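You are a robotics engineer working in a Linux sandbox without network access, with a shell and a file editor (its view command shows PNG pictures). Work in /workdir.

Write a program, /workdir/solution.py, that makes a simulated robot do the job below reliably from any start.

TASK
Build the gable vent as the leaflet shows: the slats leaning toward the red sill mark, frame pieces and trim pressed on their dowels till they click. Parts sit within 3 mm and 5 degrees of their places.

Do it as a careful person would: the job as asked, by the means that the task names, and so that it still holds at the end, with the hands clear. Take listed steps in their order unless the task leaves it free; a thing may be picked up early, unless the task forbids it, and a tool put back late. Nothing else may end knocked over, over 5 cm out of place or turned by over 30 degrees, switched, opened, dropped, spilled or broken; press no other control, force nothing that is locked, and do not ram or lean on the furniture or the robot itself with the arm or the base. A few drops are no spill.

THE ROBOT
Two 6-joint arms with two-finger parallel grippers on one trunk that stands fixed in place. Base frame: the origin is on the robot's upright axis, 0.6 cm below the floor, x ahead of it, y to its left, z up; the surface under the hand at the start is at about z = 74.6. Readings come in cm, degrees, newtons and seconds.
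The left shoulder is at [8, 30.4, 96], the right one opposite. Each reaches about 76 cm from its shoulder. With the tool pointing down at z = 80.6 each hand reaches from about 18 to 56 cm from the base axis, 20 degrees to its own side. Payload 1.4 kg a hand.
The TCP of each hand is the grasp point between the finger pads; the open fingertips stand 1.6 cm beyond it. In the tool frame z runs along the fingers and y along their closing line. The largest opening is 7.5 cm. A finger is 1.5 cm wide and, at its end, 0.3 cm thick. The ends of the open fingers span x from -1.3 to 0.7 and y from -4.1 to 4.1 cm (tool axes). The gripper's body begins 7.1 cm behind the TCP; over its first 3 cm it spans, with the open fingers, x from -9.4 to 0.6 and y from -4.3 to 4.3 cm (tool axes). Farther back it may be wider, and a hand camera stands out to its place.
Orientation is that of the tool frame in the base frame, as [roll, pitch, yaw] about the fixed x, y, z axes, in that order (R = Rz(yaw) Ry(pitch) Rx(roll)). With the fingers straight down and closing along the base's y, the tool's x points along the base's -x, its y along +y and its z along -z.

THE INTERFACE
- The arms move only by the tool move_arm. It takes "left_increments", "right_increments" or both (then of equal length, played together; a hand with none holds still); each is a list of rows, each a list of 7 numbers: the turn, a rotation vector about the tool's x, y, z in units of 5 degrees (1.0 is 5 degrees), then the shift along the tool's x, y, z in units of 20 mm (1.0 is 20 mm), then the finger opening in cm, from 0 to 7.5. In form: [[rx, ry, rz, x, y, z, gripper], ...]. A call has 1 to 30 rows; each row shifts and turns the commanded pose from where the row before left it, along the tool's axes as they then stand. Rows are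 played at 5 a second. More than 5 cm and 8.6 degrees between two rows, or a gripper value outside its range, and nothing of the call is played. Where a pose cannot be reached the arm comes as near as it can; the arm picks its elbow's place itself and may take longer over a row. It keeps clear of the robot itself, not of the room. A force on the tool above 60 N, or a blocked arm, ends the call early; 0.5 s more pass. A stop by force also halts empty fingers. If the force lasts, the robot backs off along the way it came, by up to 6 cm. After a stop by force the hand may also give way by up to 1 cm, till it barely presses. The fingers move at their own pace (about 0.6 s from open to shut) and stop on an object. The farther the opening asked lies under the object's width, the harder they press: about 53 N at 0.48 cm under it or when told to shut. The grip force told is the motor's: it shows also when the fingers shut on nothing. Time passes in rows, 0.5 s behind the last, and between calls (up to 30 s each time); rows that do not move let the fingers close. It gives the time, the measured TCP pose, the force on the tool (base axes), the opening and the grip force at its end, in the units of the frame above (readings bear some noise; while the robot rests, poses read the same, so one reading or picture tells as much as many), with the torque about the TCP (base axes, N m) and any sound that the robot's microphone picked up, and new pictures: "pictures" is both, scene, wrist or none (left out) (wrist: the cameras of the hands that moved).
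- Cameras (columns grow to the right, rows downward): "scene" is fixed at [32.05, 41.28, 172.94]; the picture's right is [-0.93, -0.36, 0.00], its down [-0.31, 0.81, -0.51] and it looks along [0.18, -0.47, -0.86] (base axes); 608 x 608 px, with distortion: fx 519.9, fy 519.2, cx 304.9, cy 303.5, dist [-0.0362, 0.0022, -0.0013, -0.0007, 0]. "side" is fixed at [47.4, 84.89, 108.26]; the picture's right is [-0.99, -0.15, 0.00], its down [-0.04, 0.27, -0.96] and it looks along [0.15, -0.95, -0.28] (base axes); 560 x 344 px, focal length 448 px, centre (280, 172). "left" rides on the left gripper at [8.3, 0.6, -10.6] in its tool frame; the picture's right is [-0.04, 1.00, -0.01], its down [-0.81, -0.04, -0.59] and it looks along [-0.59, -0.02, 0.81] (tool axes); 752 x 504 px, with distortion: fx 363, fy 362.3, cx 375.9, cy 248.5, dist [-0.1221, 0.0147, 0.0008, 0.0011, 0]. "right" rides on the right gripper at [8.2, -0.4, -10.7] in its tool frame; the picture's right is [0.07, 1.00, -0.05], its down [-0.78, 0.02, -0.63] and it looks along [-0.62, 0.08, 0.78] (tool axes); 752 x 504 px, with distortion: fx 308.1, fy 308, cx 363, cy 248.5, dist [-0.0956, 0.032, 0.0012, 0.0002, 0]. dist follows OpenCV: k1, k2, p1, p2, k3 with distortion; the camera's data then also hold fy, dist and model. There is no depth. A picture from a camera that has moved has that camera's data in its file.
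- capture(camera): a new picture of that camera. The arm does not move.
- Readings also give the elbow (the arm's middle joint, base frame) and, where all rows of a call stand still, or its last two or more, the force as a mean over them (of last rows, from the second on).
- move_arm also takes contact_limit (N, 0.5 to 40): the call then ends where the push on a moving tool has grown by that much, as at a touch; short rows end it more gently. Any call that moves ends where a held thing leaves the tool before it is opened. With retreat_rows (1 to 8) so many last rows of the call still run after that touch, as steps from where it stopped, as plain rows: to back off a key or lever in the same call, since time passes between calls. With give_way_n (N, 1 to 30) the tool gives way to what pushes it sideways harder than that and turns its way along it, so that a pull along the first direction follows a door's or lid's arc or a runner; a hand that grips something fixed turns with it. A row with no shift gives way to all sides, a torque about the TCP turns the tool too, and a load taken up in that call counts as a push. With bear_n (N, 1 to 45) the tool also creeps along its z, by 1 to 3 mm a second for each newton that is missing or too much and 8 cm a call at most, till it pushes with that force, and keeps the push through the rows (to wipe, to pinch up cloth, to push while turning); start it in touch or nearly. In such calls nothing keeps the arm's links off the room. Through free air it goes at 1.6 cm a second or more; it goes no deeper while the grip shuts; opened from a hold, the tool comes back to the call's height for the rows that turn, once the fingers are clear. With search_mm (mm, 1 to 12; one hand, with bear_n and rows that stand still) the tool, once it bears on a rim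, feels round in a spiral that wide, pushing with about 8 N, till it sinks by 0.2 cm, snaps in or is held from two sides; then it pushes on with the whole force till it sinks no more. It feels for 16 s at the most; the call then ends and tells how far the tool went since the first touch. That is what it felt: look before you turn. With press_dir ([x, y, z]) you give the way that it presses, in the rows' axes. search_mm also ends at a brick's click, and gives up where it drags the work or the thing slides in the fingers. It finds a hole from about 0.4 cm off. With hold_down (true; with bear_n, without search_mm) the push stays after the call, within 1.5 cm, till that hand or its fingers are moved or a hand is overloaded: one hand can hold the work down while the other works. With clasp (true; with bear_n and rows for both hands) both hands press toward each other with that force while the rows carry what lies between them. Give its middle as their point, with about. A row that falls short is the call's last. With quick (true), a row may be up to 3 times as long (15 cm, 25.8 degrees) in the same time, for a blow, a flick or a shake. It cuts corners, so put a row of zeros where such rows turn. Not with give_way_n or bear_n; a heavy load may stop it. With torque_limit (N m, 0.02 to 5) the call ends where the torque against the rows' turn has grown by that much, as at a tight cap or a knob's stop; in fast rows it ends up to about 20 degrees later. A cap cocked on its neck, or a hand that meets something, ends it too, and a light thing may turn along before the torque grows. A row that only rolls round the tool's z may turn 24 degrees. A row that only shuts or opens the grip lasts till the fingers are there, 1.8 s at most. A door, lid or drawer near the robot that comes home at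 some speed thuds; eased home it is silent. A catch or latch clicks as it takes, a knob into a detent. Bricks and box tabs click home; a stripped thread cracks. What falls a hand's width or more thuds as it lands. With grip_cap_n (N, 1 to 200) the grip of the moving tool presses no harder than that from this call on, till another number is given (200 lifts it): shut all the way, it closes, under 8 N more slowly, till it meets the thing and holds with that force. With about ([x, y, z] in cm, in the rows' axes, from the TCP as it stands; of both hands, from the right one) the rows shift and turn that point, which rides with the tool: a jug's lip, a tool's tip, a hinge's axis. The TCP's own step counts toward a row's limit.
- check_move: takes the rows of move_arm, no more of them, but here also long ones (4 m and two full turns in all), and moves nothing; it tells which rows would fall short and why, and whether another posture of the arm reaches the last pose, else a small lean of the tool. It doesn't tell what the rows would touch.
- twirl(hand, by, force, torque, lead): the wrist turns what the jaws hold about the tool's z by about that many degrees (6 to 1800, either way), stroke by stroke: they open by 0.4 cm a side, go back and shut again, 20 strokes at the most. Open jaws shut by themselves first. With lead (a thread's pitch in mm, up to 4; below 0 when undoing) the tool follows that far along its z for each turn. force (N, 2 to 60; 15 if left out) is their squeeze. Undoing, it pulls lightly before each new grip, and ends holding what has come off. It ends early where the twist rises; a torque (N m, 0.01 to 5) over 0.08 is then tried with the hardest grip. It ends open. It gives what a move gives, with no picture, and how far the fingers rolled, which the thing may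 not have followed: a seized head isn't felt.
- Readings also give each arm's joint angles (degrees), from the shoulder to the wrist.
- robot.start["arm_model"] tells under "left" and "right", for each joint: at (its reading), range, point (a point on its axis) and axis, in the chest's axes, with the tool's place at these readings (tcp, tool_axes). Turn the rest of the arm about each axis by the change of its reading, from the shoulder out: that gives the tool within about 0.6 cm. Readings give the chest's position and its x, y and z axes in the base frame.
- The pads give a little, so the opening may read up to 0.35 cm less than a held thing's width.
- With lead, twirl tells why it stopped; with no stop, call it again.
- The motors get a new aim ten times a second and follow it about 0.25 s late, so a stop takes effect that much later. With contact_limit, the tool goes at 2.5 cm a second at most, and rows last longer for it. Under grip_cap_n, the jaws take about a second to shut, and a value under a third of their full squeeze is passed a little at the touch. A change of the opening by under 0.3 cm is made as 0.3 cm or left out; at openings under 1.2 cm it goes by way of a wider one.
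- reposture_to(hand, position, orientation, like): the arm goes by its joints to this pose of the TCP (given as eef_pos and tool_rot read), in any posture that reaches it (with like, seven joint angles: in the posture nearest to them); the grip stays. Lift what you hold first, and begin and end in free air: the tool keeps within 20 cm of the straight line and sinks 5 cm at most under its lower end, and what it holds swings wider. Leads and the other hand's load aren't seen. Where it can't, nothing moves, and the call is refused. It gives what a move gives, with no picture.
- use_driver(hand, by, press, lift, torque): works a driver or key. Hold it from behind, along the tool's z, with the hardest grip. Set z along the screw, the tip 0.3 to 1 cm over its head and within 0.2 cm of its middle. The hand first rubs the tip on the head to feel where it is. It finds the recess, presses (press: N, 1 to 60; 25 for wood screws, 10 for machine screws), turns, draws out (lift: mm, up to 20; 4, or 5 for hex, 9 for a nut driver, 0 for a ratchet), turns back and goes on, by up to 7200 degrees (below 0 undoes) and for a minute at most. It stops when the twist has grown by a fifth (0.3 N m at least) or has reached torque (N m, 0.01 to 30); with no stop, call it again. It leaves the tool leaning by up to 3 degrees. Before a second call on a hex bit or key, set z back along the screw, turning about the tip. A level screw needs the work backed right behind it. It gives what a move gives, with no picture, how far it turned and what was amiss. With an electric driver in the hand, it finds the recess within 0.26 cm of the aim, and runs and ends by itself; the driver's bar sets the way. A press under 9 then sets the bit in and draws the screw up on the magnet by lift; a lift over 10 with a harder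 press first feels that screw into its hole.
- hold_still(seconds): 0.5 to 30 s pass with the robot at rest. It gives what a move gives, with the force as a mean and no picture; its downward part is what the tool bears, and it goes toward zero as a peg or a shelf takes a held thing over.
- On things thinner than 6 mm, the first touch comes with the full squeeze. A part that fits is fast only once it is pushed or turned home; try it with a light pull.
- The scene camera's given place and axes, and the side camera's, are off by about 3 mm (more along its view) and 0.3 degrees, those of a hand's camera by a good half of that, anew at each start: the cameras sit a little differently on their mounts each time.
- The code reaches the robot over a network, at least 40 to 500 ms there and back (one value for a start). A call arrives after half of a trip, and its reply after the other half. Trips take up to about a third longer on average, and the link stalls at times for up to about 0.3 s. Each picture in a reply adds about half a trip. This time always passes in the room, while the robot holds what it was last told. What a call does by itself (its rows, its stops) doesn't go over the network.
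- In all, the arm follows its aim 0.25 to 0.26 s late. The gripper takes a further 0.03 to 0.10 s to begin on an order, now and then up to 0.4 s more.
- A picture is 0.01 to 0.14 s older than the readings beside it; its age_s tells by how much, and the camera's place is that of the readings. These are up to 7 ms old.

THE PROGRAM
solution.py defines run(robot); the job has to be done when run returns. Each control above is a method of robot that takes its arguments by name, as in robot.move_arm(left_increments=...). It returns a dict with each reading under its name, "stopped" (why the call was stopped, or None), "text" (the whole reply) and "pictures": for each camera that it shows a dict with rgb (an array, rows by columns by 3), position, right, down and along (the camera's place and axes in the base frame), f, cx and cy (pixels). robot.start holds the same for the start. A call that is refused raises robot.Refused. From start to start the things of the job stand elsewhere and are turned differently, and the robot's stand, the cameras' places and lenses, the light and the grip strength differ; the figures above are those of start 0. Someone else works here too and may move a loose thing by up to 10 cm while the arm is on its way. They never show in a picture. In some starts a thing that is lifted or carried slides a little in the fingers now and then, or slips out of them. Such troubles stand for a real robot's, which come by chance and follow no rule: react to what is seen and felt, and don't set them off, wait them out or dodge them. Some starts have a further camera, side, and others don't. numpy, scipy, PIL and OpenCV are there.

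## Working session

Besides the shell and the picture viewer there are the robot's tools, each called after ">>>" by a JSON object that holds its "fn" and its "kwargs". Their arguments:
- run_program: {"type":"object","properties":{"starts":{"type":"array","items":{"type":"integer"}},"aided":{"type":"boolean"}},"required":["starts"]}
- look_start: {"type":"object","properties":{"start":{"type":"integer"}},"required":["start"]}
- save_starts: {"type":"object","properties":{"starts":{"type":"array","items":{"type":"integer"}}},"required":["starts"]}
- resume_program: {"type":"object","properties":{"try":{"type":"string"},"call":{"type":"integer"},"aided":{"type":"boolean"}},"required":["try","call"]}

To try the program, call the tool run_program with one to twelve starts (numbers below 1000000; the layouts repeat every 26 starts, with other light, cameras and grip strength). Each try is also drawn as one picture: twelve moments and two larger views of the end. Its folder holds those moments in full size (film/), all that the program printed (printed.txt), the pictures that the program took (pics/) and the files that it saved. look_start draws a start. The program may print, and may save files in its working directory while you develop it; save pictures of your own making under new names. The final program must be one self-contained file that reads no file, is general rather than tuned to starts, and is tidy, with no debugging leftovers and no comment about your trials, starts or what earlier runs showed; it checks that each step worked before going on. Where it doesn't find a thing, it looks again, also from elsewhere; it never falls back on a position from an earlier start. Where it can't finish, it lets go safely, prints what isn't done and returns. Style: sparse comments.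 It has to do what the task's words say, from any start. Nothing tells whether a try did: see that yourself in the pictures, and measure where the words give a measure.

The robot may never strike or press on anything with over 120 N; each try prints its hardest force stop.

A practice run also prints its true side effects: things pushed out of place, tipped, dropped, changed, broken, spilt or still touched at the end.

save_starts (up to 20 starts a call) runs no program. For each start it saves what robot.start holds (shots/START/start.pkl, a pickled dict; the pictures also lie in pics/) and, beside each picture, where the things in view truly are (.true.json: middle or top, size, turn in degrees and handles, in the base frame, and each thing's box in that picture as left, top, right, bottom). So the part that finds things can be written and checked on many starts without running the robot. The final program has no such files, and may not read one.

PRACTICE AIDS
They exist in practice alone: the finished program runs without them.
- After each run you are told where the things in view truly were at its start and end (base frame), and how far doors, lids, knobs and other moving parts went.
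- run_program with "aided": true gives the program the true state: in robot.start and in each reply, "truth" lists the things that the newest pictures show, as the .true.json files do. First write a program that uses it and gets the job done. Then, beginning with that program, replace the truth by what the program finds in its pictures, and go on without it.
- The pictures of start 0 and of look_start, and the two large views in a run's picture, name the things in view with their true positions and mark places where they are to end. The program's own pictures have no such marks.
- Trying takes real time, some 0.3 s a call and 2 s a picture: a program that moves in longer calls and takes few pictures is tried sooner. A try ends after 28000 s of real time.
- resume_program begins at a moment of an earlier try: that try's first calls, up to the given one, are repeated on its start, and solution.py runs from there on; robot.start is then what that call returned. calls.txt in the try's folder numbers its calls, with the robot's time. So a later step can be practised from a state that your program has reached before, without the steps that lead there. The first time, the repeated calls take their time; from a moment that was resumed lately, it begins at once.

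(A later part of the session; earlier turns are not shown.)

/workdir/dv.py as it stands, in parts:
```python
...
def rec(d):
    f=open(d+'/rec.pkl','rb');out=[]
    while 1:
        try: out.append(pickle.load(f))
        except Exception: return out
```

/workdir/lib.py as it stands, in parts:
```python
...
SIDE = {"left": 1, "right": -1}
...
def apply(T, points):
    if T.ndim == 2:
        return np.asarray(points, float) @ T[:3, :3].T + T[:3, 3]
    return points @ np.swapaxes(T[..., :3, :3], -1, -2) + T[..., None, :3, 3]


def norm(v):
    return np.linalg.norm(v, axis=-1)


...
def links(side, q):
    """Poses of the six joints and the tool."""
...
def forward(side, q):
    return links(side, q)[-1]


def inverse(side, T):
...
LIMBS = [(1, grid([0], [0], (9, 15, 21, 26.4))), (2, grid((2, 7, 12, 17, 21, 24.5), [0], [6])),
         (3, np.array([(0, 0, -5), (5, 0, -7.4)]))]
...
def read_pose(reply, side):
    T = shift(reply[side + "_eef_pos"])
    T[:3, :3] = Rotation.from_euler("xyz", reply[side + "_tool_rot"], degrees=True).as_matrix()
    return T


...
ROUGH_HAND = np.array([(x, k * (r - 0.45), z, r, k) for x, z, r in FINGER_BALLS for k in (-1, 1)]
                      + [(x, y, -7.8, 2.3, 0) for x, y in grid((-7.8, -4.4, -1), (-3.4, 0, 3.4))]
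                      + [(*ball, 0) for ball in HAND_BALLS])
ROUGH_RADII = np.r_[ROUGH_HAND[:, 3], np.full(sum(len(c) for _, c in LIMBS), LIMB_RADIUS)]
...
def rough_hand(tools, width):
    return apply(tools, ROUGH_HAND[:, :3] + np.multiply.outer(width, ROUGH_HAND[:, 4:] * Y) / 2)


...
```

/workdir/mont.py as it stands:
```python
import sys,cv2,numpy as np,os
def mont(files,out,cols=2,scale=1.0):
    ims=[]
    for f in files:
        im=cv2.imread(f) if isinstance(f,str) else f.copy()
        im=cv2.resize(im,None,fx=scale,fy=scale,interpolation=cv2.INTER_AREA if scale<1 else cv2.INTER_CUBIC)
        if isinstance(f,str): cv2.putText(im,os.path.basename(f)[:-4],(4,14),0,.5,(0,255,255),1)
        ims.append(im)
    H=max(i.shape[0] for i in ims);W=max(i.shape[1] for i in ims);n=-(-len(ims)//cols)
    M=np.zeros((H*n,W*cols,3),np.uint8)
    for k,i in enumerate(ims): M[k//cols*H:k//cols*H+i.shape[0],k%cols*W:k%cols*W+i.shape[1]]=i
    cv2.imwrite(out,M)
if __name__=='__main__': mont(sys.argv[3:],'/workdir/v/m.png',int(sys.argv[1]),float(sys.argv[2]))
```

>>> {"fn": "run_program", "kwargs": {"starts": [18,13,0], "aided": true}}

```text
start 18: the program ran to its end; ended at 335 s after 194 calls; force stops 0; side effects: gv rail0 is still touched; picture: runs/020_start18/film.png
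truly, at the start (base frame, cm): screened back frame middle [53.1, 2.8, 75.6], turned -98.0 degrees; cedar slat middle [34.5, -24.4, 78.0], turned 94.0 degrees; cedar slat middle [38.2, -24.2, 78.0], turned 94.0 degrees; cedar slat middle [42.0, -23.9, 78.0], turned 94.0 degrees; cedar slat middle [45.8, -23.7, 78.0], turned 94.0 degrees; cedar slat middle [49.6, -23.4, 78.0], turned 94.0 degrees; left jamb middle [43.6, 24.8, 78.4], turned 90.0 degrees; right jamb middle [44.4, 29.1, 78.4], turned 87.0 degrees; frame rail middle [54.5, -25.1, 78.4], turned 83.0 degrees; frame rail middle [61.0, -23.1, 78.4], turned 92.0 degrees; long trim middle [46.1, 44.6, 76.1], turned 83.0 degrees; long trim middle [44.7, 36.6, 76.1], turned 85.0 degrees; short trim middle [47.7, -40.0, 76.1], turned -2.0 degrees; short trim middle [60.3, -39.0, 76.1], turned 78.0 degrees; jamb board middle [45.4, 33.9, 76.9], turned -97.0 degrees; slat board middle [48.5, -28.3, 76.9], turned -86.0 degrees
truly, at the end (base frame, cm): screened back frame middle [44.1, 3.9, 75.6], turned -99.0 degrees; cedar slat middle [34.5, -24.4, 78.0], turned 94.0 degrees; cedar slat middle [38.2, -24.2, 78.0], turned 94.0 degrees; cedar slat middle [42.0, -23.9, 78.0], turned 94.0 degrees; cedar slat middle [45.8, -23.7, 78.0], turned 94.0 degrees; cedar slat middle [49.6, -23.4, 78.0], turned 94.0 degrees; left jamb middle [45.5, 12.4, 78.7], turned -100.0 degrees; right jamb middle [42.7, -4.6, 78.8], turned -99.0 degrees; frame rail middle [57.4, 2.7, 81.8], turned 81.0 degrees; frame rail middle [61.0, -23.1, 78.4], turned 92.0 degrees; long trim middle [46.1, 44.6, 76.1], turned 83.0 degrees; long trim middle [44.7, 36.6, 76.1], turned 85.0 degrees; short trim middle [47.7, -40.0, 76.1], turned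 -2.0 degrees; short trim middle [60.3, -39.0, 76.1], turned 78.0 degrees; slat board middle [48.5, -28.3, 76.9], turned -86.0 degrees; gable vent leaflet middle [89.5, 9.4, 87.7], turned -85.0 degrees

start 13: the program ran to its end; ended at 75 s after 32 calls; force stops 0; side effects: none; picture: runs/020_start13/film.png
truly, at the start (base frame, cm): screened back frame middle [56.6, -13.7, 74.9], turned -96.0 degrees; cedar slat middle [28.1, -32.2, 77.3], turned 83.0 degrees; cedar slat middle [31.7, -32.6, 77.3], turned 83.0 degrees; cedar slat middle [35.3, -33.1, 77.3], turned 82.0 degrees; cedar slat middle [38.9, -33.5, 77.3], turned 83.0 degrees; cedar slat middle [42.5, -34.0, 77.3], turned 83.0 degrees; left jamb middle [41.9, 8.6, 77.6], turned -119.0 degrees; right jamb middle [47.4, 15.4, 77.6], turned 79.0 degrees; frame rail middle [48.6, -34.2, 77.6], turned 85.0 degrees; frame rail middle [52.7, -36.7, 77.6], turned 78.0 degrees; long trim middle [55.0, 32.8, 75.5], turned 86.0 degrees; long trim middle [46.6, 23.2, 75.5], turned -114.0 degrees; short trim middle [30.8, -49.7, 75.5], turned -88.0 degrees; short trim middle [48.1, -51.2, 75.5], turned 81.0 degrees; slat board middle [40.6, -38.4, 76.2], turned -97.0 degrees; jamb board middle [48.0, 20.6, 76.2], turned -95.0 degrees
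truly, at the end (base frame, cm): screened back frame middle [40.8, -8.5, 74.9], turned -111.0 degrees; cedar slat middle [28.1, -32.2, 77.3], turned 83.0 degrees; cedar slat middle [31.7, -32.6, 77.3], turned 83.0 degrees; cedar slat middle [35.3, -33.1, 77.3], turned 82.0 degrees; cedar slat middle [38.9, -33.5, 77.3], turned 83.0 degrees; cedar slat middle [42.5, -34.0, 77.3], turned 83.0 degrees; left jamb middle [41.9, 8.6, 77.6], turned -119.0 degrees; right jamb middle [47.4, 15.4, 77.6], turned 79.0 degrees; frame rail middle [48.6, -34.2, 77.6], turned 85.0 degrees; frame rail middle [52.7, -36.7, 77.6], turned 78.0 degrees; long trim middle [55.0, 32.8, 75.5], turned 86.0 degrees; long trim middle [46.6, 23.2, 75.5], turned -114.0 degrees; short trim middle [30.8, -49.7, 75.5], turned -88.0 degrees; short trim middle [48.1, -51.2, 75.5], turned 81.0 degrees; jamb board middle [48.0, 20.6, 76.2], turned -95.0 degrees; slat board middle [40.6, -38.4, 76.2], turned -97.0 degrees

start 0: the program ran to its end; ended at 259 s after 147 calls; force stops 0; side effects: gv rail0 is still touched; picture: runs/020_start0/film.png
truly, at the start (base frame, cm): screened back frame middle [58.8, -15.2, 75.6], turned -94.0 degrees; cedar slat middle [32.6, -37.8, 77.9], turned 98.0 degrees; cedar slat middle [36.8, -36.8, 77.9], turned 90.0 degrees; cedar slat middle [40.3, -36.8, 77.9], turned 90.0 degrees; cedar slat middle [43.9, -36.8, 77.9], turned 90.0 degrees; cedar slat middle [47.4, -36.8, 77.9], turned 90.0 degrees; left jamb middle [47.8, 17.9, 78.2], turned 84.0 degrees; right jamb middle [51.5, 8.0, 78.2], turned -102.0 degrees; frame rail middle [51.9, -36.8, 78.2], turned -99.0 degrees; frame rail middle [58.8, -35.8, 78.2], turned 82.0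 degrees; long trim middle [55.6, 30.6, 76.1], turned -91.0 degrees; long trim middle [49.3, 24.3, 76.1], turned 82.0 degrees; short trim middle [34.7, -50.7, 76.1], turned 12.0 degrees; short trim middle [61.3, -52.7, 76.1], turned 104.0 degrees; slat board middle [46.1, -41.3, 76.9], turned -90.0 degrees; jamb board middle [48.6, 20.4, 76.9], turned -97.0 degrees
truly, at the end (base frame, cm): screened back frame middle [45.7, -7.8, 75.6], turned -100.0 degrees; cedar slat middle [32.6, -37.8, 77.9], turned 98.0 degrees; cedar slat middle [36.8, -36.8, 77.9], turned 90.0 degrees; cedar slat middle [40.3, -36.8, 77.9], turned 90.0 degrees; cedar slat middle [43.9, -36.8, 77.9], turned 90.0 degrees; cedar slat middle [47.4, -36.8, 77.9], turned 90.0 degrees; left jamb middle [47.2, 0.1, 78.5], turned -100.0 degrees; right jamb middle [44.3, -15.7, 78.5], turned -100.0 degrees; frame rail middle [57.0, -10.0, 81.4], turned 79.0 degrees; frame rail middle [58.8, -35.8, 78.2], turned 82.0 degrees; long trim middle [55.6, 30.6, 76.1], turned -91.0 degrees; long trim middle [49.3, 24.3, 76.1], turned 82.0 degrees; short trim middle [34.7, -50.7, 76.1], turned 12.0 degrees; short trim middle [61.3, -52.7, 76.1], turned 104.0 degrees; jamb board middle [48.6, 20.4, 76.9], turned -97.0 degrees; slat board middle [46.1, -41.3, 76.9], turned -90.0 degrees
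```

```bash
cd /workdir && for s in 18 13 0; do ./lg $s | grep -E 'mount|MISHAP|clicked|truth|CRASH|Error|heard|stopped :' | head -60; done
```

```text
 59 mount R >left jamb
101  !! heard : snap
103 clicked True
106 truth ([45.5, 12.4, 78.7], -100.0, 0) ([44.1, 3.9, 75.6], -99.0, 0)
129 mount R >right jamb
170 clicked False
173 truth ([42.5, -4.4, 79.3], -99.0, 3) ([44.1, 3.9, 75.6], -99.0, 0)
182 mount R >head rail
194  MISHAP the rail isn't where it should be
194 CRASH Traceback (most recent call last):
    job.mount(again(job,lambda:job.fetch(part,seat)),seat)
  File "solution.py", line 1610, in mount
 30   MISHAP the left arm was stopped: row 19 (row 19: the arm would meet the other arm; short by 0.9 cm and 1.0 degrees)
 32 CRASH 1545, in lift
 45 mount R >left jamb
 76  !! heard : snap
 78 clicked True
 81 truth ([46.5, -0.3, 78.5], -101.0, 0) ([44.9, -8.2, 75.6], -101.0, 0)
 89 mount L >right jamb
121  !! heard : snap
123 clicked True
126 truth ([43.3, -16.1, 78.5], -101.0, 0) ([44.9, -8.3, 75.6], -101.0, 0)
134 mount R >head rail
147  MISHAP the rail isn't where it should be
147 CRASH Traceback (most recent call last):
    job.mount(again(job,lambda:job.fetch(part,seat)),seat)
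  File "solution.py", line 1610, in mount
```

```bash
cd /workdir && awk '$1>=129' runs/020_start18/log.txt | cut -c1-170 | head -60; awk '$1>=134' runs/020_start0/log.txt | cut -c1-170 | head -16; ./lg 13 | head -14; cd runs/020_start18/ov; python3 ../../../mont.py 2 .8 $(ls 194* ../../020_start0/ov/147*)
```

```text
129 mount R >right jamb
134  see r bo49/88 sl77/83 sl63/81 sl69/78 ra56/70 sl59/69 ra69/62 le80/162 fr74/71 ri66/91 hand[-1.7  -0.11 -0.47  0.03 -0.02 -0.42]
134  see l fr64/233 ri80/211 le84/109 hand[ 0.6   0.17 -0.22  0.18  0.04  0.24]
136  settle 0.03/0.12 in 1
139  see r le81/165 bo56/93 ri65/87 sl69/83 sl62/80 fr65/77 sl65/71 sl74/71 ra64/63 ra42/44 hand[-0.36 -0.11  0.11 -0.02 -0.03 -0.08]
139  see l fr63/220 ri86/203 le84/106 bo65/83 hand[ 0.36  0.02 -0.13  0.03  0.03  0.08]
149  settle 0.06/0.07 in 10
150  offs [-0.02 -0.06  0.25] [ 0.03 -0.06  0.25]
154  see r bo55/91 sl75/70 sl74/79 sl68/72 sl77/71 le76/173 fr56/95 ri55/87 hand[-1.99 -0.1  -0.    0.02 -0.1  -0.32]
154  see l fr63/212 ri31/189 le85/105 bo71/93 hand[-0.05 -0.14  0.1  -0.06 -0.11  0.01]
154  offs [-0.   -0.21  0.35] [ 0.05 -0.22 -0.33]
156 press right jamb@[43 -5 78] 0.31  2.48 
160  see r lo63/124 lo48/106 bo44/81 ra79/70 sl73/69 sl81/65 fr68/224 le83/189 ri83/195
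162  settle 0.07/0.12 in 1
170 clicked False
173 see s bo61/122 fr70/109 le78/94 bo58/90 ri78/73 lo80/70 lo74/67
173 truth ([42.5, -4.4, 79.3], -99.0, 3) ([44.1, 3.9, 75.6], -99.0, 0)
173 CHECKPOINT head rail
173 fetch rail@[ 55 -25  78] >head rail
173  first_grasp rail@[ 55 -25  78] >head rail -> G(r c4.1 [ -0.1  -0.2 -40.2   1.8   0.9   0.    0. ]) 0.2s
173  close_on rail@[ 55 -25  78] G(r c4.1 [ -0.1  -0.2 -40.2   1.8   0.9   0.    0. ])
176   see r ra81/102 sl71/112 ra73/107 sl69/101 sl66/98 bo64/83 sl65/79 ri71/72 sh29/51
178   settle 0.07/0.13 in 1
180   settle 0.14/0.15 in 1
182 mount R >head rail
187  see r le83/198 fr71/106 lo45/62 lo43/34 ra65/84 hand[ 0.05  0.04 -0.11  0.05  0.    0.06]
187  see l le82/119 fr68/103 ra79/68 ra73/68 ri21/62 hand[ 0.33 -0.27  0.07  0.19  0.15 -0.09]
191  settle 1.34/0.12 in 3
194  see r le81/204 ri16/96 fr69/97 ra39/75 lo30/32 hand[ 0.41  0.12  0.15  0.01  0.29 -0.24]
194  see l le84/111 fr68/104 ra14/89 ra79/69 ri19/62 hand[ 0.    0.    0.03  0.01 -0.01 -0.01]
194  MISHAP the rail isn't where it should be
194 CRASH Traceback (most recent call last):
  File "solution.py", line 1783, in g
    try: f(robot)
         ~^^^^^^^
  File "solution.py", line 1795, in run
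    job.mount(again(job,lambda:job.fetch(part,seat)),seat)
    ~~~~~~~~~^^^^^^^^^^^^^^^^^^^^^^^^^^^^^^^^^^^^^^^^^^^^^
  File "solution.py", line 1688, in w
    try: r=_f(self,*a,**k)
           ~~^^^^^^^^^^^^^
  File "solution.py", line 1610, in mount
    self.confirm([part, world.frame], *cameras)
    ~~~~~~~~~~~~^^^^^^^^^^^^^^^^^^^^^^^^^^^^^^^
  File "solution.py", line 1666, in confirm
    raise Mishap(f"the {body.kind} isn't where it should be")
<run_path>.Mishap: the rail isn't where it should be
134 mount R >head rail
140  see r le81/198 fr70/145 ri80/76 ra74/77 hand[-1.21 -0.44  0.22  0.01 -0.24  0.07]
140  see l le83/157 ri79/107 fr76/82 ra74/74 ra79/60 hand[ 0.58 -0.08  0.23  0.18 -0.14 -0.06]
144  settle 1.09/0.12 in 3
147  see r le81/196 fr64/135 ri80/120 ra9/61 bo43/13 hand[ 0.11 -0.02  0.03  0.   -0.02 -0.03]
147  see l le76/153 ri22/110 fr54/93 ra75/74 ra21/65 hand[-0.01  0.   -0.   -0.01 -0.   -0.  ]
147  MISHAP the rail isn't where it should be
147 CRASH Traceback (most recent call last):
  File "solution.py", line 1783, in g
    try: f(robot)
         ~^^^^^^^
  File "solution.py", line 1795, in run
    job.mount(again(job,lambda:job.fetch(part,seat)),seat)
    ~~~~~~~~~^^^^^^^^^^^^^^^^^^^^^^^^^^^^^^^^^^^^^^^^^^^^^
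  File "solution.py", line 1688, in w
    try: r=_f(self,*a,**k)
/workdir/runs/020_start13
 18 bring_frame 
 18  frame_move  -> G(r c4.4 [0.5 0.  0.  0.6 0.9 0.  0. ])  2.5s
 18  close_on frame@[ 57 -14  74] G(r c4.4 [0.5 0.  0.  0.6 0.9 0.  0. ])
 22   settle 0.07/0.13 in 0
 23   settle 0.10/0.15 in 0
 29  frame_move  ->   0.8s
 29 frame [40.76 -8.55 74.4 ] ([40.8, -8.5, 74.9], -111.0, 0)
 29 CHECKPOINT left jamb
 29 fetch left jamb@[42  9 77] >left jamb
 29  first_grasp left jamb@[42  9 77] >left jamb -> G(l c1.4 [0.3 0.4 9.5 3.  1.1 0.  0. ]) 0.4s
 29  close_on left jamb@[42  9 77] G(l c1.4 [0.3 0.4 9.5 3.  1.1 0.  0. ])
 30   !! left hand out of reach, approached as far as the arm can : row 19 (row 19: the arm would meet the other arm; short by 0.9 cm and 1.0 degrees)
 30   MISHAP the left arm was stopped: row 19 (row 19: the arm would meet the other arm; short by 0.9 cm and 1.0 degrees)
```

View /workdir/v/m.png

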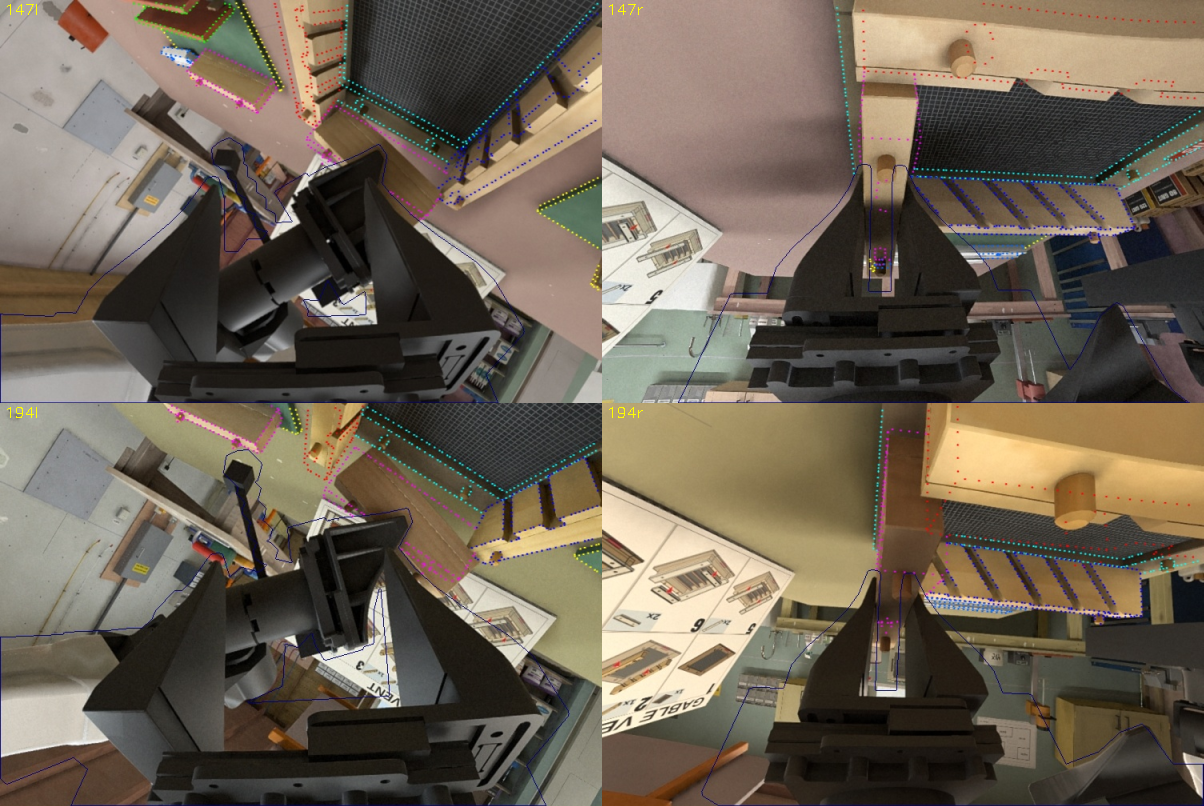

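```bash
cd /workdir/runs/020_start18/ov; python3 ../../../mont.py 2 .9 139r.jpg 139l.jpg 154r.jpg 154l.jpg; grep -A3 -E '^1(1[0-9]|2[0-9]) +close_on' ../log.txt | cut -c1-200
```

```text
119   close_on right jamb@[ 40 -11  88] G(r c7.4 [ 0.8 -2.  45.6  2.3  1.   0.   0. ])
123    see r fr72/191 ri82/90 le80/74 lo45/17 hand[-0.07 -0.01  0.06 -0.01 -0.14  0.01]
123    see l ri76/93 ra78/76 sl74/64 sh36/16 hand[-0.03 -0.03 -0.01  0.01  0.08 -0.02]
124    settle 0.07/0.13 in 0
```

View /workdir/v/m.png

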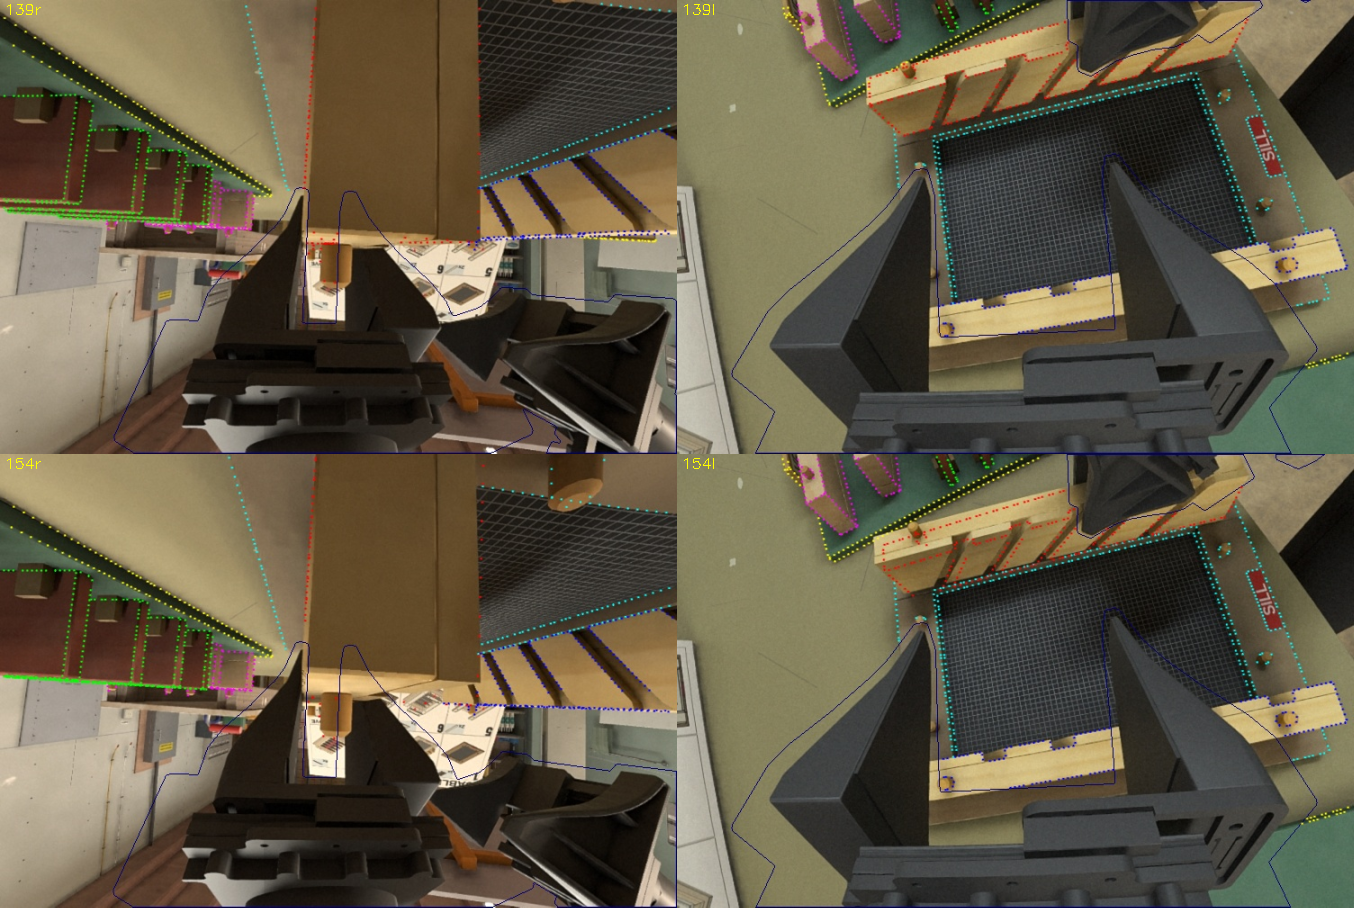

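```bash
cd /workdir && cat > t1.py <<'EOF'
from dv import *
for d in sorted(glob.glob('runs/0[12]*')):
  if not os.path.exists(d+'/rec.pkl'): continue
  best=[]
  for n,name,k,r in rec(d):
    if 'left_eef_pos' in r:
        q={s:inverse(s,read_pose(r,s)) for s in SIDE}
        B={s:np.concatenate([rough_hand(forward(s,q[s]),3)]+[apply(links(s,q[s])[k],c) for k,c in LIMBS]) for s in SIDE}
        D=norm(B['left'][:,None]-B['right'])-ROUGH_RADII[:,None]-ROUGH_RADII;h=len(ROUGH_HAND)
        o=[]
        for M in (D[h:,h:],D[:h,h:],D[h:,:h].T,D[:h,:h]): o+=[M.min().round(1),tuple(map(int,np.unravel_index(M.argmin(),M.shape)))]
        if any('out of reach' in x for x in r): print('STOP',d,n,*o,[v[-60:] for x,v in r.items() if 'out of reach' in x])
        else: best.append(o)
  if best: print(d,*[min((b[k],b[k+1]) for b in best) for k in (0,2,4,6)])
EOF
python3 t1.py | sed 's/np.float64//g'
```

```text
runs/013_start18 ((32.6), (11, 11)) ((30.6), (24, 11)) ((26.5), (23, 11)) ((19.9), (0, 1))
runs/014_start18 ((11.1), (2, 9)) ((9.7), (24, 11)) ((7.4), (36, 11)) ((2.3), (25, 36))
runs/016_start18 ((27.8), (10, 9)) ((23.4), (30, 11)) ((30.3), (35, 10)) ((26.8), (30, 35))
runs/017_start18 ((34.0), (10, 8)) ((28.5), (30, 9)) ((34.0), (32, 11)) ((31.9), (30, 35))
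runs/018_start13 ((41.9), (3, 3)) ((57.5), (35, 5)) ((57.5), (35, 5)) ((62.2), (35, 35))
STOP runs/018_start18 152 1.8 (11, 11) -0.4 (24, 11) 6.1 (35, 10) 3.1 (30, 24) ['m would meet the other arm; short by 1.4 cm and 7.0 degrees)']
STOP runs/018_start18 154 1.9 (11, 11) -0.5 (24, 11) 6.2 (35, 10) 3.2 (30, 24) ['m would meet the other arm; short by 1.8 cm and 2.0 degrees)']
runs/018_start18 ((0.9), (11, 11)) ((-0.4), (24, 11)) ((5.7), (36, 11)) ((2.4), (25, 36))
runs/019_start18 ((22.0), (0, 9)) ((17.1), (30, 9)) ((22.6), (35, 0)) ((21.0), (36, 35))
runs/020_start0 ((8.2), (11, 7)) ((5.0), (22, 10)) ((6.5), (1, 11)) ((3.6), (23, 26))
STOP runs/020_start13 30 1.2 (10, 11) 1.3 (35, 11) 6.2 (35, 10) 1.9 (30, 24) ['m would meet the other arm; short by 0.9 cm and 1.0 degrees)']
STOP runs/020_start13 32 4.1 (10, 11) -0.5 (30, 11) 8.1 (35, 10) 3.9 (12, 24) ['m would meet the other arm; short by 0.9 cm and 0.0 degrees)']
runs/020_start13 ((1.2), (10, 11)) ((1.3), (35, 11)) ((6.2), (35, 10)) ((1.9), (30, 24))
runs/020_start18 ((8.4), (2, 9)) ((8.2), (22, 8)) ((6.9), (36, 11)) ((1.7), (23, 22))
```

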